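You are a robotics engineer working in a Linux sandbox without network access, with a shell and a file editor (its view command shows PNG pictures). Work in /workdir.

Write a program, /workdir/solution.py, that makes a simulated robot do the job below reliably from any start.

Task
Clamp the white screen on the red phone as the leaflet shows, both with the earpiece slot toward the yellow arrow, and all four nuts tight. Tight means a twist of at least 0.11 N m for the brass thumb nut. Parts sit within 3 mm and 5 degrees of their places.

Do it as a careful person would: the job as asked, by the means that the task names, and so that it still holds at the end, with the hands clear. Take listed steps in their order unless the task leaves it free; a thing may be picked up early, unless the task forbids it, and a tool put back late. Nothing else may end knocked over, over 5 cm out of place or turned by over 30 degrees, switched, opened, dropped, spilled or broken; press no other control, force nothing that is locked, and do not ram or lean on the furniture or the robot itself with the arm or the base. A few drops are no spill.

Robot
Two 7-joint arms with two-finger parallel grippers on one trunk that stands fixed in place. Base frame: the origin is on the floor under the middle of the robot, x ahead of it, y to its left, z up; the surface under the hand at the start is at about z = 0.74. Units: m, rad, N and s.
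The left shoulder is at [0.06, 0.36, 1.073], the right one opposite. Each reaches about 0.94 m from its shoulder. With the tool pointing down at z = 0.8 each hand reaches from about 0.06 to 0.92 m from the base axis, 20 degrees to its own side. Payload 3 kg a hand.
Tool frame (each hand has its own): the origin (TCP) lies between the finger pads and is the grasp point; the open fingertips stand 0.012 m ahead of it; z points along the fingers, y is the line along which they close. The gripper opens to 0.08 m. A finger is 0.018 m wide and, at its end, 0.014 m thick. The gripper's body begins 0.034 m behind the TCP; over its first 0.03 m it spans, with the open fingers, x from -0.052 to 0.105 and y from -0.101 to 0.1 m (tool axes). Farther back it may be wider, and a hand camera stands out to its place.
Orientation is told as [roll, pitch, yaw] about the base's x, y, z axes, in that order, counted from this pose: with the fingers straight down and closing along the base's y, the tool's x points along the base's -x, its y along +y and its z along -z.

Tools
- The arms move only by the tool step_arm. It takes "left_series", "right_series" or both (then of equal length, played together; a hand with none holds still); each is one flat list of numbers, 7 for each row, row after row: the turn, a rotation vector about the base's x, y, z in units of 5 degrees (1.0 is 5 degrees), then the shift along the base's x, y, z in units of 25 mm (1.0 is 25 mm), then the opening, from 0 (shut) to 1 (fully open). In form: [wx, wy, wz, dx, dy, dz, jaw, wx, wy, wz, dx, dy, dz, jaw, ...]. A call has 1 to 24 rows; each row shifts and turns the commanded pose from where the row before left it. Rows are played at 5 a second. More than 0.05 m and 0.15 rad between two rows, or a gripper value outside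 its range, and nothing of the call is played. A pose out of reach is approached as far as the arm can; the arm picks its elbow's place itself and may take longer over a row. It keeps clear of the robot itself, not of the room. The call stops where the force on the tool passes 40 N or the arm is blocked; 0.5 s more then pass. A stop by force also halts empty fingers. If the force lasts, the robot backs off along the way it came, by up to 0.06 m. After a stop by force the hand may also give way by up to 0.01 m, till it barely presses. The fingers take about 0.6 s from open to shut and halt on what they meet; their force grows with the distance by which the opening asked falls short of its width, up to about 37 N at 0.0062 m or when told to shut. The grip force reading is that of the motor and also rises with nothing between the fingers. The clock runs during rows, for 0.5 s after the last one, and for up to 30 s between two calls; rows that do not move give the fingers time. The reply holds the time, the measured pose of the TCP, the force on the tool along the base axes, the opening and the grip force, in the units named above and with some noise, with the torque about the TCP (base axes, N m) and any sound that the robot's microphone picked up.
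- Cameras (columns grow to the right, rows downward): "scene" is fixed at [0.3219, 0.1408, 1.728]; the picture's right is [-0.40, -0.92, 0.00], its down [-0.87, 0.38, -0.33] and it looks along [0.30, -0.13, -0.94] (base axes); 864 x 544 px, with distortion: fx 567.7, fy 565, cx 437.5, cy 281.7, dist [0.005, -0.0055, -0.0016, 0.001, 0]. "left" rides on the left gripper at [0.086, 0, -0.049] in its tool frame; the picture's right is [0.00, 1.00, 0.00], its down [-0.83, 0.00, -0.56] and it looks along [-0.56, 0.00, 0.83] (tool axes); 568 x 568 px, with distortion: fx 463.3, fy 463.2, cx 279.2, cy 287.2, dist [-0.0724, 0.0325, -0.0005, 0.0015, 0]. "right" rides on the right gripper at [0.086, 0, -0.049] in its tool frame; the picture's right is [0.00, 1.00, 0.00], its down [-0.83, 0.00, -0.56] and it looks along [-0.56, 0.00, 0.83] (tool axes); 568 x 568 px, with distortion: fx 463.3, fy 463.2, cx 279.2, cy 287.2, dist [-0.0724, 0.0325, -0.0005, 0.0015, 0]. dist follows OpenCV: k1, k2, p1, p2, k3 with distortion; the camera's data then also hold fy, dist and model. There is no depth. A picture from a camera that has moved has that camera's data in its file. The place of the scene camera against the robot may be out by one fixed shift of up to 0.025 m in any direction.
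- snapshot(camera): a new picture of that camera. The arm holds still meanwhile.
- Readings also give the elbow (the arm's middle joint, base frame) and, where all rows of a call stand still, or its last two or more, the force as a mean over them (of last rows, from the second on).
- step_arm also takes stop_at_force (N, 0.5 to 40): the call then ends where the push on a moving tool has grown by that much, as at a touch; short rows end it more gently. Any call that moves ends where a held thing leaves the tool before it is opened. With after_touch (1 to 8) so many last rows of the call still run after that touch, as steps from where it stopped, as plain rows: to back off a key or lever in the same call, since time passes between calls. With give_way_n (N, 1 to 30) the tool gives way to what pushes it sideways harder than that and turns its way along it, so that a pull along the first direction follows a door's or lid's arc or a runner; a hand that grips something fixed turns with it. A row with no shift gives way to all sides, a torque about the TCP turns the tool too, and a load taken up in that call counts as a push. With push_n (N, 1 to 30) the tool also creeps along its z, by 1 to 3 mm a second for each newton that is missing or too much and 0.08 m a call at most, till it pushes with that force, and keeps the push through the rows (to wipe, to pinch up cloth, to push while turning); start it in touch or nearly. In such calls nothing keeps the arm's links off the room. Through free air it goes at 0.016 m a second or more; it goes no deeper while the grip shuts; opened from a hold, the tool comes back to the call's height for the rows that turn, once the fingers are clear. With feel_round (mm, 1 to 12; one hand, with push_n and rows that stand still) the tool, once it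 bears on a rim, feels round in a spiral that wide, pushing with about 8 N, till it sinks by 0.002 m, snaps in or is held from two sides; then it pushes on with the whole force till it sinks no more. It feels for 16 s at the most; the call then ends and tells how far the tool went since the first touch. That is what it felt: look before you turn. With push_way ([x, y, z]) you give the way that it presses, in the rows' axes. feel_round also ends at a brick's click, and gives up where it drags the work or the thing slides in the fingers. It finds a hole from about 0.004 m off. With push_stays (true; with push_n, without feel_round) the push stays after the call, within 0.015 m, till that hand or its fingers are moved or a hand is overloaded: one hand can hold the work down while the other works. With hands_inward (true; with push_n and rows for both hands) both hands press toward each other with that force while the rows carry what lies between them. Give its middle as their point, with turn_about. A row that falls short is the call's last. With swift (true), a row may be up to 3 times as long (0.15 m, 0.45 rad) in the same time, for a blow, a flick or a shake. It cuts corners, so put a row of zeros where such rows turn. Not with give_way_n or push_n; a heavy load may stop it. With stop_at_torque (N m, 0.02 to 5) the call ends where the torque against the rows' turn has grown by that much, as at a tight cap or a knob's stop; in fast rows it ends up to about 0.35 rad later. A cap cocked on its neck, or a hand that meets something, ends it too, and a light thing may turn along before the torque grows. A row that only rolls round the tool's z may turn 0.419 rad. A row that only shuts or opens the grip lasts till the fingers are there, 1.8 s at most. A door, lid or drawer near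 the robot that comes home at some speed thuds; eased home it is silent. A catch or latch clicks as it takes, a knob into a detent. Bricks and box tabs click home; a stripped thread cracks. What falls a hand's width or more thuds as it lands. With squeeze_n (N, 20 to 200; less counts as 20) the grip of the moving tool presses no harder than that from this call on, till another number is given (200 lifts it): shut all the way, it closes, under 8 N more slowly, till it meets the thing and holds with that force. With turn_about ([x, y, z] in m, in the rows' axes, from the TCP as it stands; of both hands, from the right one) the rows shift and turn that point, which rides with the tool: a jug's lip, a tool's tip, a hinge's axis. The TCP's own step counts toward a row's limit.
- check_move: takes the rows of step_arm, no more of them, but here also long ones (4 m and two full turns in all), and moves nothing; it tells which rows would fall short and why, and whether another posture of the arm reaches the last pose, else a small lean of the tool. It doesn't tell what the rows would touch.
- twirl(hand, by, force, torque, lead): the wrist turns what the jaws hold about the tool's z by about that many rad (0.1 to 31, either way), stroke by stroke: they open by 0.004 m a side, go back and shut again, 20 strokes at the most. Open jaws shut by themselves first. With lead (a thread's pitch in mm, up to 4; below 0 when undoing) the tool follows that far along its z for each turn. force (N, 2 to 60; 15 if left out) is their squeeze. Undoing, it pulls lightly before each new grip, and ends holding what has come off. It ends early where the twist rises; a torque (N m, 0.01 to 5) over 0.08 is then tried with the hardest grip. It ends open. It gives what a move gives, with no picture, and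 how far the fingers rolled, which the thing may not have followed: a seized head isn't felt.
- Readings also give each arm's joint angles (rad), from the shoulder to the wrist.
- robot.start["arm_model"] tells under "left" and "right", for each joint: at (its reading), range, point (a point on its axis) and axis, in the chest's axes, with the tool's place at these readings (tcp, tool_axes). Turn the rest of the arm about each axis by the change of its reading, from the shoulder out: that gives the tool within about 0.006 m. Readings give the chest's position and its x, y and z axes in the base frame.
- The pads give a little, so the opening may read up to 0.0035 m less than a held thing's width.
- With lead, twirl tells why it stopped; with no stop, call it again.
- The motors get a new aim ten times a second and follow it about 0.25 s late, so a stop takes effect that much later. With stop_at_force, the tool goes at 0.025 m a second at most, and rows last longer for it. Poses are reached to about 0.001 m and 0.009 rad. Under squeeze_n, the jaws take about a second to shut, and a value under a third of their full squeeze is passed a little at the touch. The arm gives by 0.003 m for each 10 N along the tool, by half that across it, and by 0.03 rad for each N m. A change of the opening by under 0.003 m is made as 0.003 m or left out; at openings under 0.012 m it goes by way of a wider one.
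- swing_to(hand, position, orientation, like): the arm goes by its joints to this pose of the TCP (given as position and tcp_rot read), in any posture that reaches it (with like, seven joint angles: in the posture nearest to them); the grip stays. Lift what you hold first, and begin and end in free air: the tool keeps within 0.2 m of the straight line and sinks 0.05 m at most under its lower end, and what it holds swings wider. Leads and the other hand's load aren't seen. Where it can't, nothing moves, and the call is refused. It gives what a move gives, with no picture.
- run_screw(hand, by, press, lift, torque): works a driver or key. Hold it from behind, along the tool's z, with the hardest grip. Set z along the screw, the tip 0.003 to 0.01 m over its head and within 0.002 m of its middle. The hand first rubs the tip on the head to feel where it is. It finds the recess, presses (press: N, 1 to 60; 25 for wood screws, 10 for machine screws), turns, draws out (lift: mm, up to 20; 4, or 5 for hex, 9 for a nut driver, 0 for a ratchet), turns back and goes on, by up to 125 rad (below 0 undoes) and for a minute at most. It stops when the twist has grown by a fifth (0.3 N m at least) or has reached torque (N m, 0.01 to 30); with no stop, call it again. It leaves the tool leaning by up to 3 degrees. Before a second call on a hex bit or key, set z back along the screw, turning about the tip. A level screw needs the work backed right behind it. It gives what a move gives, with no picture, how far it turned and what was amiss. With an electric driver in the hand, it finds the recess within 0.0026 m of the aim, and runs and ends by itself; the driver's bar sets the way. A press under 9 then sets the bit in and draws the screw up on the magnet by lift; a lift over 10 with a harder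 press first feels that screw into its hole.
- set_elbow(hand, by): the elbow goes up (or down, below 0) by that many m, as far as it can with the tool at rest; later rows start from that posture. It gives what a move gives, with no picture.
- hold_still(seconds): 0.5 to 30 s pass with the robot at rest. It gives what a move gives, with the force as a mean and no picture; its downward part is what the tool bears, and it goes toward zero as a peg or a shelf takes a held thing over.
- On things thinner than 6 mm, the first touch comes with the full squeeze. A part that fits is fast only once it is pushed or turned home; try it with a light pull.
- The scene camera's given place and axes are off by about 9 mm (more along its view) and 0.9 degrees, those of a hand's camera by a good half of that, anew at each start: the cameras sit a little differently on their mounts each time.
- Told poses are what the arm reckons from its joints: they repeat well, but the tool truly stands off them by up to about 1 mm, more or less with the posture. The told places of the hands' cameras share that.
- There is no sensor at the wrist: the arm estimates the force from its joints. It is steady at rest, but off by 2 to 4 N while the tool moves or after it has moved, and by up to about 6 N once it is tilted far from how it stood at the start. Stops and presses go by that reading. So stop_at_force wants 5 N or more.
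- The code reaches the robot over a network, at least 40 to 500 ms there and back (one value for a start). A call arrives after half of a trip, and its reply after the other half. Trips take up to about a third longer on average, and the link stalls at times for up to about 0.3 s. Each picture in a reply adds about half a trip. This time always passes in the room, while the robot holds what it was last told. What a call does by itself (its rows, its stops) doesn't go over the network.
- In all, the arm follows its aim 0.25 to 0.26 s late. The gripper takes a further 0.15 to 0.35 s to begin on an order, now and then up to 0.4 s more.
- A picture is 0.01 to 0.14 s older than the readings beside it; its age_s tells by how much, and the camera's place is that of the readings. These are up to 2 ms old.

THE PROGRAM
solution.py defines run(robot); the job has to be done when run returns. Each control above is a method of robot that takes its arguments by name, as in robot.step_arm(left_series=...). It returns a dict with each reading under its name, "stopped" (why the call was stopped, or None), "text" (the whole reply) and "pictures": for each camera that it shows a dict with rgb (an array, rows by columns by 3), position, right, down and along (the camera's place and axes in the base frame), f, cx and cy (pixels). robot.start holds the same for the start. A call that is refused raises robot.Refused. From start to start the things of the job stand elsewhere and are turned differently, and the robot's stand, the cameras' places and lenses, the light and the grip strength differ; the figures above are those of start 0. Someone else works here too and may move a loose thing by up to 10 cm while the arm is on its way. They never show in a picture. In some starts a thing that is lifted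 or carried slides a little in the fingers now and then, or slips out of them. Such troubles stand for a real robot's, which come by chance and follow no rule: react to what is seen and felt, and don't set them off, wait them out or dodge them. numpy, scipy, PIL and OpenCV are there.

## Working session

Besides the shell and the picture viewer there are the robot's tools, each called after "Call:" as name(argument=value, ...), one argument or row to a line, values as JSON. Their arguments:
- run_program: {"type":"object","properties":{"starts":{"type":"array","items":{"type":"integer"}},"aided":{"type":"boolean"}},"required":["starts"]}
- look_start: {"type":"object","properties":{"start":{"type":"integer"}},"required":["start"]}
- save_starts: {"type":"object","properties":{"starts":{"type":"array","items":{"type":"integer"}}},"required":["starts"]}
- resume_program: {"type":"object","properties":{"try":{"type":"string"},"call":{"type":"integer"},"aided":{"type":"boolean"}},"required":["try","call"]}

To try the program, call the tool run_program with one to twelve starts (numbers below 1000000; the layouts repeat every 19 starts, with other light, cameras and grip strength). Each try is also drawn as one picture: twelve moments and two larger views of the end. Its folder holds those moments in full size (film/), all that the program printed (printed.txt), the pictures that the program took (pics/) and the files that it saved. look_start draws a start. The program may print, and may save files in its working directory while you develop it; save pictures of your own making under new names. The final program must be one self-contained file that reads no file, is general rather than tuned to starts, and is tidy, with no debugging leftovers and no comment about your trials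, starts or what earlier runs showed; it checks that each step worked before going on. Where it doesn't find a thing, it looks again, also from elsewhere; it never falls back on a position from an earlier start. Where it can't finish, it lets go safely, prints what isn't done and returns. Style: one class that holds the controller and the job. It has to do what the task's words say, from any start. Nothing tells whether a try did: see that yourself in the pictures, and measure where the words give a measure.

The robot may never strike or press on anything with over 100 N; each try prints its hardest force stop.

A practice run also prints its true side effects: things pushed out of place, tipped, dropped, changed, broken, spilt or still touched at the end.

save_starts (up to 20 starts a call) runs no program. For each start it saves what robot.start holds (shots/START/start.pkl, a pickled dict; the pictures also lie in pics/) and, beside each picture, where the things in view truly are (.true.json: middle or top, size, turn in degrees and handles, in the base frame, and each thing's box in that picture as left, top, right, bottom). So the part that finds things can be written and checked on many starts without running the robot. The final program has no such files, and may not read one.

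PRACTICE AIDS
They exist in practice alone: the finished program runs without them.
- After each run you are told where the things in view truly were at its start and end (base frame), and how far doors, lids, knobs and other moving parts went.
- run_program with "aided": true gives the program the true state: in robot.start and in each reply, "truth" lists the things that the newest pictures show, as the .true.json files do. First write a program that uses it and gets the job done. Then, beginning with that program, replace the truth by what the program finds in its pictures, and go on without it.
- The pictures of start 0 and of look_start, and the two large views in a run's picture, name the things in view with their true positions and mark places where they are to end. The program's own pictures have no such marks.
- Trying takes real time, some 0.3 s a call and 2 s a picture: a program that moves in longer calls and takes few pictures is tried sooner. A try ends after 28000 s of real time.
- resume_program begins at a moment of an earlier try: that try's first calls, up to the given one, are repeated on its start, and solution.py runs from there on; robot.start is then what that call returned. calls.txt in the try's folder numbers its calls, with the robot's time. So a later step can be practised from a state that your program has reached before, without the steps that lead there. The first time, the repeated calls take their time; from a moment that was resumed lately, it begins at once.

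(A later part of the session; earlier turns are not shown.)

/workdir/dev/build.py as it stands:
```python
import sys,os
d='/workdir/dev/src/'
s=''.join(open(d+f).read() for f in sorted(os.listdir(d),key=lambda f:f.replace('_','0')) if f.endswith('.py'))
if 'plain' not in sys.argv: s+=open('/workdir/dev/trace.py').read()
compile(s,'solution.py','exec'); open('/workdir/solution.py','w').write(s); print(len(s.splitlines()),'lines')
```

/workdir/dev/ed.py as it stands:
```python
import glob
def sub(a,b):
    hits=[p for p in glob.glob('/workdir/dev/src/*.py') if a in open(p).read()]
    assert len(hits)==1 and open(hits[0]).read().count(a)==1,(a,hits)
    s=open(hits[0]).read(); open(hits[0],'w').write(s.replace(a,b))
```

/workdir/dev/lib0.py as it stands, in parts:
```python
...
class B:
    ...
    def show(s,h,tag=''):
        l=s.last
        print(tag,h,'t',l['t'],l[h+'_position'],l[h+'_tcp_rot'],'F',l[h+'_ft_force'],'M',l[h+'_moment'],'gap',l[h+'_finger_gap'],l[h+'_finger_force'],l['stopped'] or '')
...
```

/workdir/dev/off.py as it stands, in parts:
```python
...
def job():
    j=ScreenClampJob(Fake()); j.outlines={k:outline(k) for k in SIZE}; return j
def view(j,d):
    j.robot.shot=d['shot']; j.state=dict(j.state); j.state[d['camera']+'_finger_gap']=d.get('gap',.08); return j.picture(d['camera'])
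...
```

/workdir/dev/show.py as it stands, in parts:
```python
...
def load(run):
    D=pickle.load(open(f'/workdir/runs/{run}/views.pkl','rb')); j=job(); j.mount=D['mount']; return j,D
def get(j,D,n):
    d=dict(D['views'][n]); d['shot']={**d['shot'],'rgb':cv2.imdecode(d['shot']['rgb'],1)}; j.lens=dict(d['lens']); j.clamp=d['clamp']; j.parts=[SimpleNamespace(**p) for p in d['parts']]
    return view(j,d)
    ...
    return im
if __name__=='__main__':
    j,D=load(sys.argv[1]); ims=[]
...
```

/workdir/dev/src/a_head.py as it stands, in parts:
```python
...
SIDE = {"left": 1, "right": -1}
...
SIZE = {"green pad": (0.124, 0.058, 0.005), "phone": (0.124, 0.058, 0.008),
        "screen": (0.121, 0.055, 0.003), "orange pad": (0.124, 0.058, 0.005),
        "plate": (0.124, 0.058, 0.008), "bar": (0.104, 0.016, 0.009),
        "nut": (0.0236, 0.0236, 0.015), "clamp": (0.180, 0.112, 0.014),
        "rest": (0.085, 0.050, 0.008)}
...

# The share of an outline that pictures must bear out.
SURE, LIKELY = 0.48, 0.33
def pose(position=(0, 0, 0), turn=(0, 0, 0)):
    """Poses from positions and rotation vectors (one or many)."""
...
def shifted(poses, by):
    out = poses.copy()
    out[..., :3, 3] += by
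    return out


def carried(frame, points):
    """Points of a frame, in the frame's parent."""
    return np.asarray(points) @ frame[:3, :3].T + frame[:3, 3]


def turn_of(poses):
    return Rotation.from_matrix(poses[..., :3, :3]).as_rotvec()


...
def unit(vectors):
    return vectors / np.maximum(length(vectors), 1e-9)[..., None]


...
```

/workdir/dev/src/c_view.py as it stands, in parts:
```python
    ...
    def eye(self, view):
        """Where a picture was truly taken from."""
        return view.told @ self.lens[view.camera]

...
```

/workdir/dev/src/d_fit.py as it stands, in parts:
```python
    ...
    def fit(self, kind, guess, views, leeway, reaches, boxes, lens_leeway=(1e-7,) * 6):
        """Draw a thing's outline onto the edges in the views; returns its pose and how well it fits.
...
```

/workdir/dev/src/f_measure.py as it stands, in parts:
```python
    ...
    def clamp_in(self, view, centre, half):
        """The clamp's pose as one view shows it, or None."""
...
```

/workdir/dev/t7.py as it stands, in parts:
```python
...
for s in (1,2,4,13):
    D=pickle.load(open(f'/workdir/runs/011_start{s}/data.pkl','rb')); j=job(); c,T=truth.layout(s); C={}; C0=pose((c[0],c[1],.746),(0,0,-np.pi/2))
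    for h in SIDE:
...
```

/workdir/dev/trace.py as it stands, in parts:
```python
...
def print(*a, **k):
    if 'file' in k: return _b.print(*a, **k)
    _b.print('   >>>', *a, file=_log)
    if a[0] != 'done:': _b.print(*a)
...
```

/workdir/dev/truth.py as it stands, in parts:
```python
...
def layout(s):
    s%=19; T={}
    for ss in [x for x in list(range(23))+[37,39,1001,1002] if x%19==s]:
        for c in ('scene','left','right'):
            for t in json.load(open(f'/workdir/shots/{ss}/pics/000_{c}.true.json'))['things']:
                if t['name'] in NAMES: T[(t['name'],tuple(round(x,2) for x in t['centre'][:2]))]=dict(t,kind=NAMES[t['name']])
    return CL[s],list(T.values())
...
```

View /workdir/dev/m1.png

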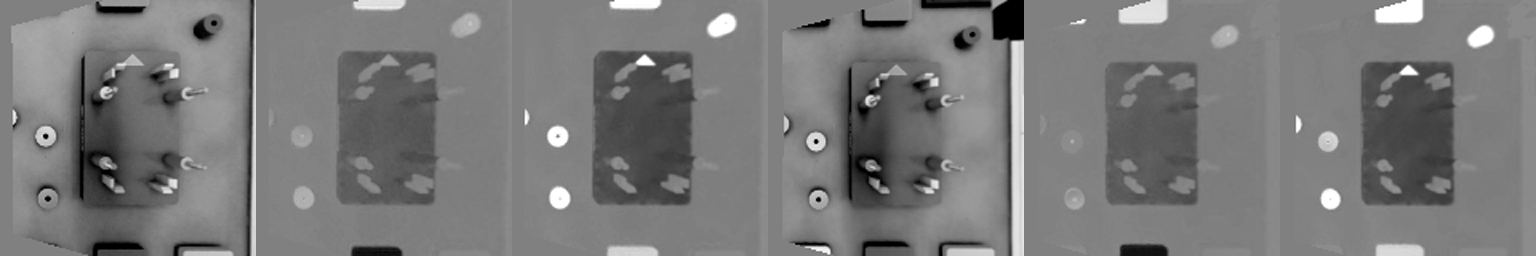

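```bash
cd /workdir; python3 - <<'EOF'
import sys; sys.path.insert(0,'/workdir/dev')
from ed import sub
sub("size, border = np.array(SIZE[kind][:2]) / 2, 0.009",'size, border = np.array(SIZE[kind][:2]) / 2, 0.025 if kind == "clamp" else 0.009')
sub('''            for rise, reaches in ((0.003, (0.01, 0.008, 0.006, 0.004, 0.003)), (0.01, (0.004, 0.003, 0.002, 0.002))):
                place, support = self.fit("clamp", place, [view], (1e-4, 1e-4, 0.1, 0.01, 0.01, rise), reaches, [])
            fits.append((place, support))
''','''            sight = unit(place[:3, 3] - self.eye(view)[:3, 3])
            fits += [self.fit("clamp", shifted(place, depth * sight), [view], (1e-4, 1e-4, 0.1, 0.01, 0.01, 0.01),
                              (0.008, 0.006, 0.004, 0.003, 0.002, 0.002), []) for depth in (-0.014, 0, 0.014)]
''')
EOF
cat > dev/t10.py <<'EOF'
exec(open('/workdir/dev/show.py').read().replace("if __name__=='__main__':","if 0:"))
j,D=load('012_start0'); C0=pose((.669,0,.746),(0,0,-np.pi/2))
def test(j,v,C0,centre,half):
    P=j.clamp_in(v,centre,half)
    return None if P is None else (np.round((P[:3,3]-C0[:3,3])*1000).tolist(),round(np.degrees(turn_of(P)[2])),round(j.support('clamp',P,[v],[]),2))
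for n in range(11):
    v=get(j,D,n); j.lens['left']=j.lens['right']=np.eye(4); print(n,test(j,v,C0,carried(C0,(0.01,0.01,.014)),(.16,.16)))
for s in (1,2,4,13):
    D=pickle.load(open(f'/workdir/runs/011_start{s}/data.pkl','rb')); j=job(); c,T=truth.layout(s); C0=pose((c[0],c[1],.746),(0,0,-np.pi/2))
    print(s,test(j,view(j,D[0]),C0,np.array([.68,0,.76]),(.3,.45)),[test(j,view(j,[d for d in D if d['tag']==('clamp',h)][0]),C0,carried(C0,(0.01,0.01,.014)),(.16,.16)) for h in SIDE])
for s in range(0,23):
    st=pickle.load(open(f'/workdir/shots/{s}/start.pkl','rb')); j=job(); c,T=truth.layout(s); C0=pose((c[0],c[1],.746),(0,0,-np.pi/2))
    print(s,test(j,view(j,dict(camera='scene',shot=st['pictures']['scene'])),C0,np.array([.68,0,.76]),(.3,.45)),end='; ')
EOF
python3 dev/t10.py;  python3 dev/build.py
```

```text
0 ([3.0, 9.0, 10.0], -90, np.float64(0.59))
1 ([0.0, 6.0, -1.0], -90, np.float64(0.52))
2 ([-5.0, 2.0, -1.0], -90, np.float64(0.58))
3 ([-3.0, -3.0, -2.0], -90, np.float64(0.6))
4 ([2.0, -5.0, -2.0], -90, np.float64(0.53))
5 ([-4.0, -3.0, -2.0], -90, np.float64(0.56))
6 ([-4.0, -1.0, 15.0], -90, np.float64(0.55))
7 ([-2.0, 3.0, 15.0], -90, np.float64(0.63))
8 ([1.0, 3.0, 5.0], -90, np.float64(0.4))
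9 None
10 ([5.0, 9.0, 12.0], -90, np.float64(0.56))
1 ([-26.0, -8.0, -4.0], -90, np.float64(0.7)) [([-8.0, 2.0, 1.0], -90, np.float64(0.59)), ([1.0, 4.0, 1.0], -91, np.float64(0.61))]
2 ([3.0, 9.0, 11.0], -90, np.float64(0.59)) [([4.0, 2.0, -3.0], -90, np.float64(0.6)), ([-1.0, -1.0, 8.0], -90, np.float64(0.56))]
4 ([3.0, 4.0, 7.0], -89, np.float64(0.6)) [([-3.0, -4.0, -3.0], -90, np.float64(0.53)), ([-0.0, -2.0, 5.0], -90, np.float64(0.56))]
13 ([-3.0, 7.0, 25.0], -90, np.float64(0.63)) [([6.0, -3.0, -2.0], -90, np.float64(0.62)), ([-3.0, 2.0, 3.0], -90, np.float64(0.61))]
0 ([3.0, 9.0, 10.0], -90, np.float64(0.6)); 1 ([-25.0, -7.0, -6.0], -90, np.float64(0.7)); 2 ([4.0, 9.0, 9.0], -89, np.float64(0.59)); 3 ([-13.0, 10.0, 0.0], -90, np.float64(0.64)); 4 ([3.0, 4.0, 7.0], -89, np.float64(0.6)); 5 ([19.0, 8.0, 4.0], -90, np.float64(0.65)); 6 ([-18.0, 5.0, 12.0], -90, np.float64(0.63)); 7 ([-16.0, 5.0, 10.0], -91, np.float64(0.62)); 8 ([2.0, 14.0, 1.0], -89, np.float64(0.62)); 9 ([-10.0, 4.0, -2.0], -90, np.float64(0.64)); 10 ([16.0, -11.0, 13.0], -90, np.float64(0.64)); 11 ([-19.0, -0.0, -0.0], -90, np.float64(0.48)); 12 ([-0.0, 31.0, 19.0], -90, np.float64(0.64)); 13 ([-3.0, 7.0, 25.0], -90, np.float64(0.64)); 14 ([-15.0, 12.0, 23.0], -89, np.float64(0.65)); 15 ([-6.0, 10.0, 17.0], -90, np.float64(0.63)); 16 ([-13.0, 12.0, 7.0], -90, np.float64(0.61)); 17 ([-23.0, 13.0, -14.0], -89, np.float64(0.58)); 18 ([3.0, 24.0, 9.0], -91, np.float64(0.67)); 19 ([2.0, 27.0, -0.0], -89, np.float64(0.62)); 20 ([-18.0, 17.0, -7.0], -90, np.float64(0.61)); 21 ([-2.0, -15.0, -3.0], -89, np.float64(0.65)); 22 ([-24.0, -15.0, 34.0], -90, np.float64(0.6)); 1488 lines
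```

Call:
run_program(
  starts=[0],
)

```text
start 0: the program ran to its end; ended at 2048 s after 469 calls; force stops 0; side effects: none; picture: runs/013_start0/film.png
truly, at the start (base frame, m): green rubber pad middle [0.659, 0.205, 0.756], turned -90.0 degrees; red phone body middle [0.559, -0.205, 0.758], turned -90.0 degrees; white phone screen middle [0.559, 0.205, 0.756], turned -90.0 degrees; orange rubber pad middle [0.659, -0.205, 0.756], turned -90.0 degrees; aluminium pressure plate middle [0.759, 0.205, 0.758], turned -90.0 degrees; black clamp bar middle [0.761, -0.175, 0.75], turned -90.0 degrees; black clamp bar middle [0.753, -0.326, 0.75], turned -38.0 degrees; brass thumb nut middle [0.571, 0.083, 0.753], turned 161.0 degrees; brass thumb nut middle [0.568, 0.01, 0.753], turned -2.0 degrees; brass thumb nut middle [0.522, -0.012, 0.753], turned 63.0 degrees; brass thumb nut middle [0.763, -0.123, 0.753], turned -165.0 degrees; blue screen clamp middle [0.669, 0.0, 0.777], turned -90.0 degrees; grey work board middle [0.759, 0.0, 0.747], turned -90.0 degrees; leaflet middle [0.918, 0.0, 0.879], turned -90.0 degrees
truly, at the end (base frame, m): green rubber pad middle [0.668, -0.001, 0.762], turned -91.0 degrees; red phone body middle [0.669, 0.0, 0.769], turned -91.0 degrees; orange rubber pad middle [0.668, 0.0, 0.777], turned -90.0 degrees; aluminium pressure plate middle [0.669, 0.0, 0.784], turned -91.0 degrees; black clamp bar middle [0.669, -0.036, 0.792], turned -90.0 degrees; black clamp bar middle [0.668, 0.036, 0.792], turned -91.0 degrees; brass thumb nut middle [0.626, -0.036, 0.804], turned 147.0 degrees; brass thumb nut middle [0.711, 0.035, 0.804], turned 5.0 degrees; brass thumb nut middle [0.627, 0.036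, 0.804], turned 27.0 degrees; brass thumb nut middle [0.71, -0.037, 0.804], turned -156.0 degrees; blue slim plug middle [0.457, -0.62, 0.744], turned -90.0 degrees; black barrel plug middle [0.458, -0.556, 0.745], turned -90.0 degrees; blue wide plug middle [0.458, -0.672, 0.744], turned -90.0 degrees; blue lead middle [0.353, -0.646, 0.742]; black barrel plug middle [0.458, -0.504, 0.745], turned -90.0 degrees; black lead middle [0.352, -0.53, 0.742]
stopped, since not all nuts come tight; not done: tightening the nuts
end t 2047.9 cpu 47
```

```bash
cd /workdir; sed -n '17,400p' runs/013_start0/trace.txt | grep -v "set_gap" | sed 's/ tool / /; s/z\[[^]]*\]//g; s/the force on the tool changed by as much as was asked/TOUCH/; s/the twist at the wrist rose to the torque asked for/TWIST/; s/   */ /g' | cut -c1-150 | head -190
```

```text
 60.5 install ======== green pad 0
 75.8 locate -> green pad [-204.4, -9.5, 10.7] yaw179.9 sup 0.62 pics [11, 12]
 75.8 carry_out green pad left cost 1.30 take [-204.4, -9.5, 21.0] yaw179.9 gap 0.072 skew 0.00 goal [0.0, 0.0, 16.5] yaw180.0 seat 0
 79.8 fit pick green pad moved [-0. 0.2 -0.1] [-0. -0.2 0.1] sup 0.55 pic 13
 84.4 lower -> -0.6 left [-204.2, -9.9, 20.4] yaw179.9 gap 0.072 F[-1.0, -0.4, 0.4] 
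 92.7 pick -> left [-204.8, -10.3, 33.0] yaw-180.0 gap 0.0571 F[-0.5, -0.6, -0.8] hold [-0.1, 0.0, 10.8] yaw-0.0 
 95.5 fit check_hold green pad moved [1.1 0.7 0.1] [ 0. -0.1 0.1] sup 0.60 pic 14
 95.5 check_hold -> [1.0, 0.0, 10.7] yaw-0.0 
 106.7 lower -> 0.5 left [0.9, -0.4, 27.7] yaw-180.0 gap 0.0571 F[-0.4, -0.6, 0.7] stopped in row 15 (left hand): TOUCH; the commanded pose now lies o
 106.7 let_go [-0.0, -0.3, 17.0] yaw-180.0 
 111.2 fit seated green pad moved [-0.4 0.8 0.2] [ 0. -0. 0.1] sup 0.62 pic 15
 111.2 seated -> True green pad
 >>> done: fitting the green pad
 111.2 install ======== phone 0
 118.8 locate -> phone [204.6, -110.8, 11.5] yaw0.0 sup 0.71 pics [16, 17]
 118.8 carry_out phone left cost 0.28 take [204.6, -110.8, 21.0] yaw-180.0 gap 0.072 skew 0.00 goal [0.0, 0.0, 23.0] yaw-0.0 seat 0
 123.8 fit pick phone moved [-0.3 -0. -0.1] [ 0. 0.1 -0. ] sup 0.71 pic 18
 128.3 lower -> 0.2 left [204.1, -111.0, 21.2] yaw179.8 gap 0.072 F[-1.3, -0.6, -1.3] 
 131.7 pick -> left [204.1, -111.3, 33.3] yaw179.8 gap 0.0578 F[-0.2, -1.0, -1.6] hold [-0.1, 0.0, 9.2] yaw179.8 
 135.4 fit check_hold phone moved [ 0.1 -0.7 -0.4] [-0. -0.1 0.1] sup 0.58 pic 19
 135.4 check_hold -> [-0.3, 0.0, 9.6] yaw179.8 
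 145.8 lower -> -0.5 left [-0.3, -0.3, 32.1] yaw179.8 gap 0.0578 F[-0.2, -0.5, 2.0] 
 145.8 let_go [-0.0, -0.3, 22.5] yaw-0.0 
 150.3 fit seated phone moved [-0.4 -0.4 0.1] [0. 0.1 0. ] sup 0.73 pic 20
 150.3 seated -> True phone
 >>> done: fitting the phone
 150.3 install ======== screen 0
 158.1 locate -> screen [-205.5, -109.6, 10.4] yaw0.0 sup 0.82 pics [21, 22]
 158.1 carry_out screen left cost 0.30 take [-205.5, -109.6, 19.5] yaw-180.0 gap 0.069 skew 0.00 goal [0.0, 0.0, 28.5] yaw-0.0 seat 0
 163.8 fit pick screen moved [ 0.4 -0.1 0.2] [ 0. -0. -0.] sup 0.80 pic 23
 168.2 lower -> 0.3 left [-204.6, -109.8, 19.8] yaw-179.9 gap 0.0688 F[-1.3, -1.5, 0.5] 
 173.9 pick -> left [-205.4, -109.1, 31.2] yaw-179.9 gap 0.0538 F[-0.6, -1.7, -1.0] hold [-0.0, 0.0, 10.3] yaw-180.0 
 176.8 fit check_hold screen moved [-0.6 -0.7 0.9] [-0. -0.6 0. ] sup 0.66 pic 24
 176.8 check_hold -> [0.6, 0.0, 9.4] yaw-180.0 
 187.7 lower -> 1.0 left [1.1, 0.4, 38.9] yaw-179.9 gap 0.0538 F[0.1, -1.2, 0.9] stopped in row 9 (left hand): TOUCH; the commanded pose now lies on t
 187.7 let_go [0.4, 0.5, 29.5] yaw0.1 
 192.3 fit seated screen moved [0.6 0.2 0. ] [ 0.1 -0.1 0. ] sup 0.79 pic 25
 192.3 seated -> True screen
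 >>> done: fitting the screen
 192.3 install ======== orange pad 0
 208.4 locate -> orange pad [205.0, -10.9, 11.1] yaw179.9 sup 0.72 pics [26, 27]
 208.4 carry_out orange pad right cost -0.22 take [205.0, -10.9, 20.5] yaw-0.1 gap 0.072 skew 0.00 goal [0.0, 0.0, 32.5] yaw180.0 seat 0
 212.4 fit pick orange pad moved [ 0.5 -0.1 0.1] [0. 0.1 0. ] sup 0.64 pic 28
 216.8 lower -> -2.0 right [204.0, -9.7, 18.5] yaw-0.1 gap 0.072 F[1.5, -1.2, 1.0] 
 225.4 pick -> right [205.0, -11.2, 31.9] yaw-0.1 gap 0.0571 F[2.1, -0.2, 1.2] hold [0.2, -0.0, 9.6] yaw179.9 
 228.2 fit check_hold orange pad moved [ 0.7 -0.2 1. ] [-0. -0.7 0.2] sup 0.62 pic 29
 228.2 check_hold -> [-0.5, -0.0, 8.6] yaw179.9 
 235.3 lower -> 3.7 right [-0.0, -0.4, 44.8] yaw-0.1 gap 0.0571 F[1.8, -0.7, -0.3] stopped in row 7 (right hand): TOUCH; the commanded pose now lies o
 241.0 lower -> 3.5 right [0.7, -0.2, 44.6] yaw-0.2 gap 0.0571 F[1.8, 0.1, 1.3] stopped in row 5 (right hand): TOUCH; the commanded pose now lies on t
 248.8 lower -> 6.0 right [-0.5, 0.1, 47.1] yaw-0.0 gap 0.0571 F[0.4, -1.1, 1.4] stopped in row 3 (right hand): TOUCH; the commanded pose now lies on 
 256.0 lower -> 3.0 right [0.2, -0.2, 44.1] yaw-0.1 gap 0.0571 F[0.8, -1.0, 0.7] stopped in row 6 (right hand): TOUCH; the commanded pose now lies on 
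 263.0 lower -> 2.1 right [-0.1, -1.2, 43.2] yaw-0.1 gap 0.0571 F[2.5, 2.3, -1.0] stopped in row 4 (right hand): TOUCH; the commanded pose now lies on
 263.0 let_go [-0.6, -1.2, 34.6] yaw180.0 
 267.5 fit seated orange pad moved [-0.5 -0.2 0.2] [-0. 0.2 0.5] sup 0.66 pic 30
 267.5 seated -> True orange pad
 >>> done: fitting the orange pad
 267.5 install ======== plate 0
 283.4 locate -> plate [-204.3, 90.2, 12.8] yaw-179.7 sup 0.75 pics [31, 32]
 283.4 carry_out plate left cost 0.75 take [-246.3, 90.0, 22.3] yaw-179.7 gap 0.072 skew 0.00 goal [-75.0, -230.0, -2.0] yaw180.0 seat None
 288.0 fit pick plate moved [ 0.7 -0.1 0.2] [-0. 0. -0.4] sup 0.73 pic 33
 292.4 lower -> -1.2 left [-245.5, 90.0, 21.1] yaw179.8 gap 0.0717 F[-1.0, 0.3, 0.7] 
 297.1 pick -> left [-247.8, 89.9, 32.9] yaw-179.9 gap 0.0574 F[-0.1, 0.4, -1.7] hold [-39.3, 0.0, 17.2] yaw-0.2 
 300.8 fit check_hold plate moved [ 0.5 -0.1 1.5] [0. 1.3 0. ] sup 0.53 pic 34
 300.8 fit check_hold plate moved [ 3.2 0.4 -0.4] [0. 0.7 0.1] sup 0.55 pic 34
 300.8 check_hold -> [-40.1, 0.0, 17.0] yaw-0.2 
 304.8 lower -> 0.1 left [-117.5, -230.4, 8.6] yaw179.8 gap 0.0574 F[-0.2, -1.0, -1.0] 
 304.8 let_go [-75.2, -230.5, -1.7] yaw180.0 
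 315.7 locate -> plate [-75.1, -230.8, 0.2] yaw-179.5 sup 0.60 pics [35, 36]
 315.7 carry_out plate left cost -0.38 take [-75.1, -230.8, 9.7] yaw-179.5 gap 0.072 skew 0.01 goal [0.0, 0.0, 39.0] yaw180.0 seat 0
 321.1 fit pick plate moved [ 0.1 0.1 -0. ] [-0. 0.1 0.3] sup 0.54 pic 37
 325.6 lower -> -1.2 left [-75.1, -230.8, 8.5] yaw-179.1 gap 0.0725 F[-0.4, -1.2, -0.2] 
 330.4 pick -> left [-75.3, -231.2, 20.8] yaw-179.6 gap 0.0574 F[-1.2, -0.7, -2.4] hold [0.2, 0.0, 9.3] yaw0.2 
 334.0 fit check_hold plate moved [-2.7 0.5 -2.1] [-0. 2.6 -0.1] sup 0.42 pic 38
 334.0 fit check_hold plate moved [-3.2 0.5 -2.2] [-0. 2.4 -0.1] sup 0.60 pic 38
 334.0 check_hold -> [1.1, 0.0, 11.6] yaw0.2 
 343.3 lower -> -0.2 left [1.4, 0.0, 50.4] yaw-179.6 gap 0.0574 F[-1.2, -0.8, 1.9] 
 343.3 let_go [0.2, 0.0, 38.8] yaw-179.8 
 347.6 fit seated plate moved [-0.7 0.2 -0.2] [-0. -0.1 -0.2] sup 0.71 pic 39
 347.6 seated -> True plate
 >>> done: fitting the plate
 347.6 install ======== bar 0
 364.9 locate -> bar [326.2, 82.9, 4.2] yaw141.7 sup 0.60 pics [40, 41]
 364.9 carry_out bar right cost 0.11 take [326.2, 82.9, 16.0] yaw-38.3 gap 0.030 skew 0.00 goal [-36.0, 0.0, 47.5] yaw90.0 seat 0
 372.4 fit pick bar moved [ 0. -0. -0.2] [0. 0. 0.] sup 0.56 pic 42
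 376.8 lower -> 1.0 right [326.7, 82.8, 17.0] yaw-38.5 gap 0.0302 F[0.7, -0.6, 0.7] 
 384.8 pick -> right [326.8, 82.4, 27.9] yaw-38.5 gap 0.0147 F[1.0, -0.5, -1.3] hold [0.4, 0.0, 11.5] yaw179.7 
 388.6 fit check_hold bar moved [ 2.1 0.2 -0.4] [-0. -1. -0.1] sup 0.66 pic 43
 388.6 check_hold -> [-1.7, 0.0, 11.9] yaw179.7 
 399.1 lower -> -0.8 right [-36.1, -1.5, 58.6] yaw-90.3 gap 0.0147 F[0.8, 0.3, 2.6] 
 399.1 let_go [-36.2, 0.1, 46.7] yaw90.0 
 403.5 fit seated bar moved [-0.7 0.1 -0.7] [-0. -0. -0.2] sup 0.60 pic 44
 403.5 seated -> True bar
 >>> done: fitting the bar no. 1
 403.5 install ======== bar 1
 411.8 locate -> bar [175.2, 91.2, 4.5] yaw90.3 sup 0.57 pics [45, 46]
 411.8 carry_out bar right cost 0.40 take [175.2, 91.2, 16.0] yaw-89.7 gap 0.030 skew 0.00 goal [36.0, 0.0, 47.5] yaw90.0 seat 1
 418.4 fit pick bar moved [ 0.1 -0.1 -0. ] [ 0. -0. -0.3] sup 0.55 pic 47
 422.8 lower -> -0.5 right [175.4, 91.1, 15.5] yaw-89.9 gap 0.0302 F[1.4, 0.0, 1.4] 
 430.8 pick -> right [176.0, 91.5, 27.4] yaw-89.9 gap 0.0147 F[1.8, -0.5, -1.0] hold [-0.2, 0.0, 12.1] yaw-179.9 
 433.3 fit check_hold bar moved [1. 0.1 0.5] [-0. -1. 0.] sup 0.66 pic 48
 433.3 check_hold -> [-1.2, 0.0, 11.6] yaw-179.9 
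 443.7 lower -> -0.7 right [35.8, 0.1, 58.4] yaw-89.5 gap 0.0147 F[0.8, 0.4, 2.1] 
 443.7 let_go [35.7, 1.2, 46.8] yaw90.3 
 448.2 fit seated bar moved [ 0.5 0.6 -0.6] [-0. -0. 0.1] sup 0.65 pic 49
 448.2 seated -> True bar
 >>> done: fitting the bar no. 2
 448.2 install ======== nut 0
 459.9 locate -> nut [11.7, -147.2, 7.9] yaw91.9 sup 0.61 pics [50, 51]
 459.9 carry_out nut right cost -0.23 take [11.7, -147.2, 16.5] yaw-60.0 gap 0.038 skew 0.00 goal [-36.0, -42.0, 57.5] yaw-150.0 seat 0
 464.4 fit pick nut moved [-0. -0.4 0. ] [-0. -0. 0.1] sup 0.58 pic 52
 468.8 lower -> 0.6 right [11.1, -146.2, 17.1] yaw-60.0 gap 0.0378 F[2.2, -0.4, 1.2] 
 477.0 pick -> right [11.3, -146.4, 29.1] yaw-60.0 gap 0.0226 F[1.7, 0.1, -0.2] hold [0.6, 0.0, 9.7] yaw75.0 
 479.4 fit check_hold nut moved [ 0.1 -0.1 0.2] [ 0.5 0. -0. ] sup 0.62 pic 53
 479.4 check_hold -> [0.5, 0.0, 9.6] yaw75.0 
 483.5 lower -> -0.2 right [-36.3, -41.1, 73.8] yaw-75.0 gap 0.0224 F[0.8, 0.2, 2.2] stopped in row 6 (right hand): TOUCH; the commanded pose now lies
 501.7 twirl -> (3, 0.06) (3.002, False) right [-35.8, -43.1, 73.4] yaw-127.1 gap 0.0365 F[1.9, 0.2, -0.2] 
 563.9 twirl -> (22, 0.06) (13.439, False) right [-36.0, -42.8, 70.8] yaw-176.9 gap 0.0374 F[0.4, -1.2, 0.6] 
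 623.9 twirl -> (22, 0.06) (12.566, False) right [-35.6, -43.1, 68.3] yaw-177.3 gap 0.0374 F[1.7, -1.7, 0.3] 
 693.7 twirl -> (12, 0.06) (7.348, False) right [-35.8, -43.3, 67.4] yaw-56.4 gap 0.0371 F[1.7, -1.2, -0.1] 
 696.0 fit seated nut moved [-0.2 -0.1 0.6] [ 0. 0. -0.] sup 0.62 pic 54
 696.0 seated -> True nut
 >>> done: fitting the nut no. 1
 696.0 install ======== nut 1
 706.8 locate -> nut [123.3, 93.8, 7.7] yaw90.8 sup 0.63 pics [55, 56]
 706.8 carry_out nut right cost -0.22 take [123.3, 93.8, 16.5] yaw-93.7 gap 0.038 skew 0.00 goal [36.0, 42.0, 57.5] yaw-90.0 seat 1
 710.3 fit pick nut moved [0.1 0.3 0. ] [-0. 0. -0.] sup 0.58 pic 57
 714.9 lower -> -0.1 right [123.8, 93.4, 16.4] yaw-93.7 gap 0.0381 F[0.7, -0.8, 1.1] 
 717.8 pick -> right [123.9, 93.1, 27.6] yaw-93.7 gap 0.0216 F[2.5, -0.5, -0.5] hold [-0.2, 0.0, 8.9] yaw15.0 
 720.0 fit check_hold nut moved [-0.5 -0.3 -0.1] [ 0.3 -0.7 0. ] sup 0.66 pic 58
 720.0 check_hold -> [-0.7, 0.0, 9.0] yaw15.0 
 726.5 lower -> -0.2 right [36.2, 41.6, 73.2] yaw-74.9 gap 0.0216 F[1.4, -1.3, 0.8] stopped in row 6 (right hand): TOUCH; the commanded pose now lies 
 745.0 twirl -> (3, 0.06) (3.002, False) right [36.4, 40.9, 72.9] yaw-127.0 gap 0.0342 F[1.2, -1.7, 0.9] 
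 807.6 twirl -> (22, 0.06) (7.138, False) right [36.3, 40.6, 72.0] yaw-115.3 gap 0.037 F[0.5, -0.9, -0.3] 
 874.9 twirl -> (22, 0.06) (11.519, False) right [36.8, 40.4, 69.3] yaw-54.4 gap 0.0349 F[0.3, -0.7, 1.0] 
 944.7 twirl -> (12, 0.06) (12.008, False) right [36.4, 41.0, 66.7] yaw-21.2 gap 0.0349 F[1.6, -0.8, 1.3] 
 948.4 fit seated nut moved [ 0.3 -0.4 0.7] [ 0. -0. -0.] sup 0.60 pic 59
 948.4 seated -> True nut
 >>> done: fitting the nut no. 2
 948.4 install ======== nut 2
 958.9 locate -> nut [-83.8, -97.8, 6.7] yaw91.3 sup 0.62 pics [60, 61]
 958.9 carry_out nut right cost -0.07 take [-83.8, -97.8, 16.5] yaw-88.9 gap 0.038 skew 0.00 goal [36.0, -42.0, 57.5] yaw30.0 seat 2
 966.4 fit pick nut moved [ 0.7 0.1 -0. ] [ 0. -0. -0.] sup 0.59 pic 62
 970.9 lower -> 1.2 right [-82.8, -97.3, 17.7] yaw-89.0 gap 0.0376 F[0.6, -0.9, 0.3] 
 974.9 pick -> right [-82.5, -97.7, 28.9] yaw-89.0 gap 0.0216 F[-0.2, -0.6, -0.5] hold [0.2, 0.0, 9.1] yaw-112.6 
 977.5 fit check_hold nut moved [-0.2 -0. 0.1] [-0.4 -0.3 -0. ] sup 0.62 pic 63
 977.5 check_hold -> [0.2, 0.0, 9.0] yaw-112.6 
 981.3 lower -> 0.0 right [36.1, -41.9, 73.5] yaw-82.4 gap 0.0216 F[-0.4, -1.6, 1.8] 
 998.0 twirl -> (3, 0.06) (3.002, False) right [36.5, -42.9, 73.2] yaw-134.8 gap 0.0342 F[1.4, -1.7, 1.4] 
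 1058.2 twirl -> (22, 0.06) (13.439, False) right [36.5, -43.6, 70.6] yaw175.5 gap 0.0371 F[1.6, 0.3, 0.4] 
 1134.2 twirl -> (22, 0.06) (15.708, False) right [36.7, -43.6, 67.6] yaw174.0 gap 0.037 F[1.4, -0.3, 0.9] 
 1191.1 twirl -> (12, 0.06) (4.276, True) right [36.4, -43.5, 67.6] yaw-38.1 gap 0.0352 F[1.8, -0.5, 0.5] TWIST
 1192.2 fit seated nut moved [-0.2 -0.2 0.6] [-0. -0. 0.] sup 0.61 pic 64
 1192.2 seated -> True nut
 >>> done: fitting the nut no. 3
 1192.2 install ======== nut 3
 1200.4 locate -> nut [-10.2, -100.9, 7.5] yaw91.5 sup 0.61 pics [65, 66]
 1200.4 carry_out nut right cost 0.70 take [-10.2, -100.9, 16.5] yaw-105.1 gap 0.038 skew 0.00 goal [-36.0, 42.0, 57.5] yaw-90.0 seat 3
 1207.9 fit pick nut moved [-0. -0.1 -0. ] [-0. 0. -0.1] sup 0.59 pic 67
 1212.5 lower -> 0.3 right [-9.5, -101.6, 16.8] yaw-104.9 gap 0.0374 F[-0.2, -0.9, 0.6] 
 1220.4 pick -> right [-9.9, -101.0, 28.5] yaw-105.1 gap 0.0224 F[2.0, -1.2, -0.3] hold [0.1, 0.0, 9.4] yaw7.5 
 1223.1 fit check_hold nut moved [ 0. -0.1 0.3] [ 0.2 -0.3 0. ] sup 0.64 pic 68
 1223.1 check_hold -> [0.1, 0.0, 9.2] yaw7.5 
 1232.0 lower -> -0.0 right [-35.6, 42.0, 73.6] yaw-82.7 gap 0.0219 F[-1.3, -4.3, 3.4] 
 1257.8 twirl -> (3, 0.06) (3.002, False) right [-35.5, 40.7, 73.4] yaw-134.5 gap 0.0352 F[3.0, -0.8, -0.5] 
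 1332.3 twirl -> (22, 0.06) (16.232, False) right [-35.4, 41.0, 71.2] yaw-164.7 gap 0.0362 F[1.5, -0.3, 0.0] 
 1407.2 twirl -> (22, 0.06) (15.708, False) right [-35.2, 40.9, 69.2] yaw-165.5 gap 0.0368 F[1.5, -1.0, 0.1] 
 1439.6 twirl -> (12, 0.06) (1.955, True) right [-35.5, 41.4, 69.1] yaw-72.2 gap 0.0349 F[3.0, -0.4, -0.1] TWIST
 1440.9 fit seated nut moved [-0.5 0.2 0.4] [-0. -0. 0.] sup 0.61 pic 69
 1440.9 seated -> True nut
 >>> done: fitting the nut no. 4
 1445.8 lower -> -0.7 right [-36.1, -41.5, 65.8] yaw-90.1 gap 0.0349 F[2.0, -0.6, 0.6] 
 1474.6 twirl -> (8, 0.22) (3.037, True) right [-35.8, -43.0, 66.6] yaw-34.8 gap 0.037 F[0.3, -0.1, 0.1] TWIST
 1480.8 lower -> 0.1 right [36.0, 42.3, 66.6] yaw-89.9 gap 0.037 F[1.9, 0.7, 1.3] 
 1509.0 twirl -> (8, 0.22) (3.997, True) right [36.4, 40.1, 65.9] yaw-129.4 gap 0.037 F[1.2, -0.6, -0.2] TWIST
 1515.2 lower -> -0.3 right [36.1, -42.1, 66.2] yaw-90.4 gap 0.037 F[1.3, -0.3, -0.3] 
 1530.5 twirl -> (8, 0.22) (0.977, True) right [36.5, -43.9, 66.8] yaw-92.1 gap 0.0358 F[1.8, -0.2, 0.0] TWIST
 1536.1 lower -> -0.2 right [-36.3, 42.3, 66.3] yaw-90.0 gap 0.0358 F[2.3, -0.2, -0.6] 
 1556.7 twirl -> (8, 0.22) (0.925, True) right [-34.3, 42.1, 66.4] yaw-147.9 gap 0.036 F[1.7, 0.4, -1.1] TWIST
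 1563.2 lower -> -0.7 right [-36.5, -41.9, 65.8] yaw-89.6 gap 0.036 F[2.1, -2.5, 0.6] 
 1584.1 twirl -> (8, 0.22) (0.838, True) right [-35.5, -43.7, 66.0] yaw-79.9 gap 0.0362 F[1.6, -0.4, -0.3] TWIST
 1589.9 lower -> 0.3 right [36.0, 42.1, 66.8] yaw-90.2 gap 0.0362 F[1.7, -0.4, -0.5] 
 1604.6 twirl -> (8, 0.22) (0.75, True) right [37.7, 41.9, 66.5] yaw-133.6 gap 0.036 F[2.1, 0.3, -0.1] TWIST
 1610.5 lower -> -0.3 right [35.9, -42.4, 66.2] yaw-89.9 gap 0.036 F[1.7, -0.7, 0.3] 
 1628.5 twirl -> (8, 0.22) (0.035, True) right [36.4, -42.1, 66.7] yaw-94.8 gap 0.0349 F[2.2, 0.6, -0.7] TWIST
 1634.0 lower -> 0.0 right [-36.0, 41.6, 66.5] yaw-90.3 gap 0.0349 F[3.1, -0.3, 0.2] 
 1668.2 twirl -> (8, 0.22) (2.513, True) right [-36.0, 41.1, 66.8] yaw-14.4 gap 0.0358 F[2.2, -1.1, 0.1] TWIST
 1675.3 lower -> -0.5 right [-36.3, -42.3, 66.0] yaw-89.7 gap 0.0358 F[1.2, -1.1, 1.2] 
 1716.0 twirl -> (8, 0.22) (1.641, True) right [-35.7, -43.2, 67.6] yaw-39.8 gap 0.0366 F[2.0, -0.2, 0.8] TWIST
 1722.1 lower -> -0.4 right [36.2, 41.6, 66.1] yaw-90.1 gap 0.0366 F[2.1, 0.0, 0.9] 
 1765.3 twirl -> (8, 0.22) (4.73, True) right [37.1, 40.3, 66.6] yaw-0.5 gap 0.035 F[1.5, -0.5, 0.4] TWIST
```

View /workdir/runs/013_start0/film.png

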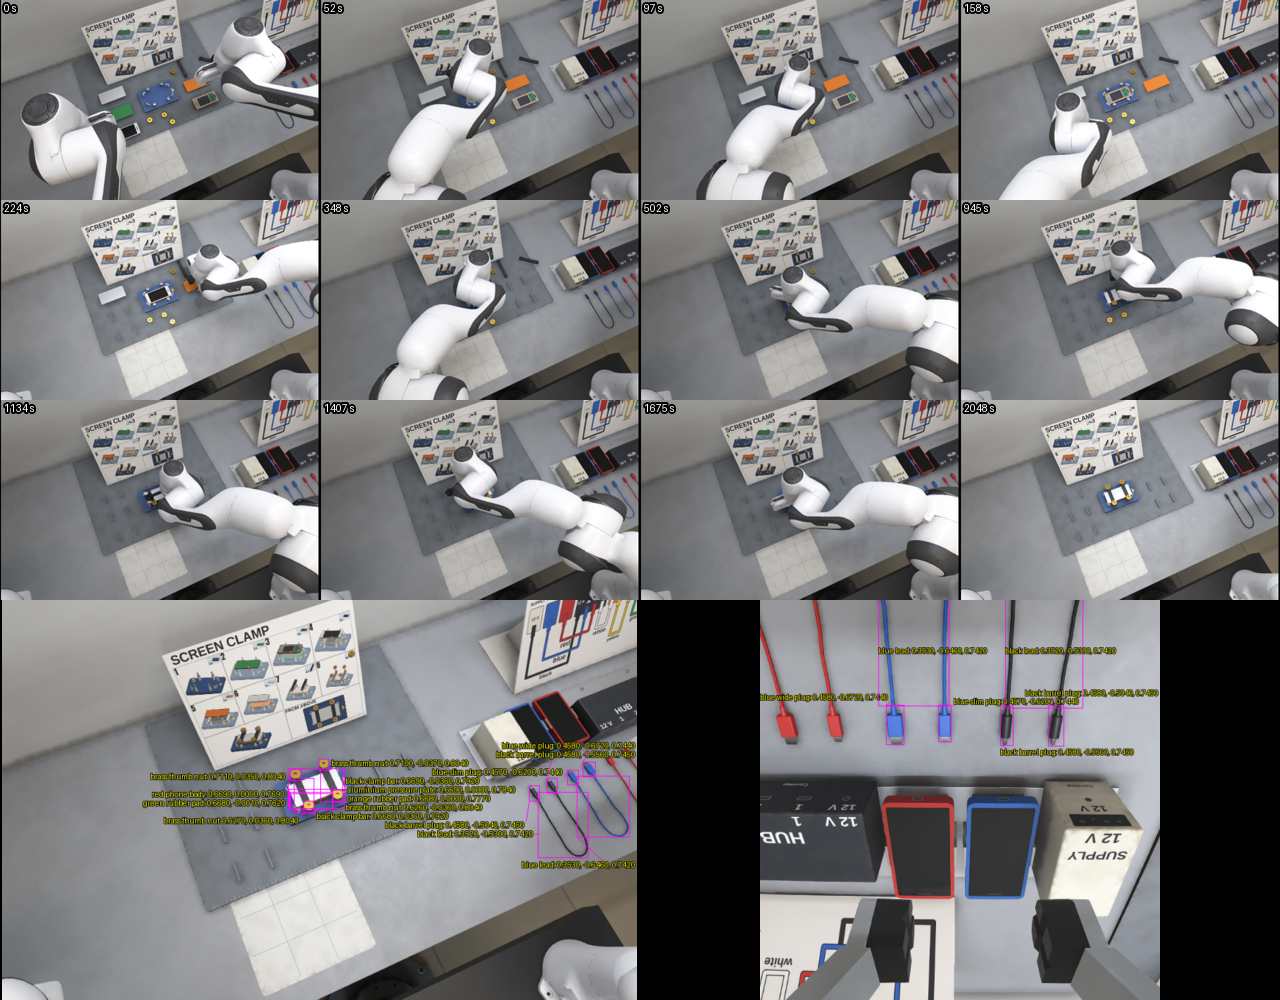

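```bash
cd /workdir; python3 dev/show.py 013_start0 14 24 29 38 43 53; grep -n "twirl" runs/013_start0/calls.txt | sed -n '16,19p'
```

```text
363:363 1439.6 s twirl
369:369 1474.6 s twirl
373:373 1509.0 s twirl
377:377 1530.5 s twirl
```

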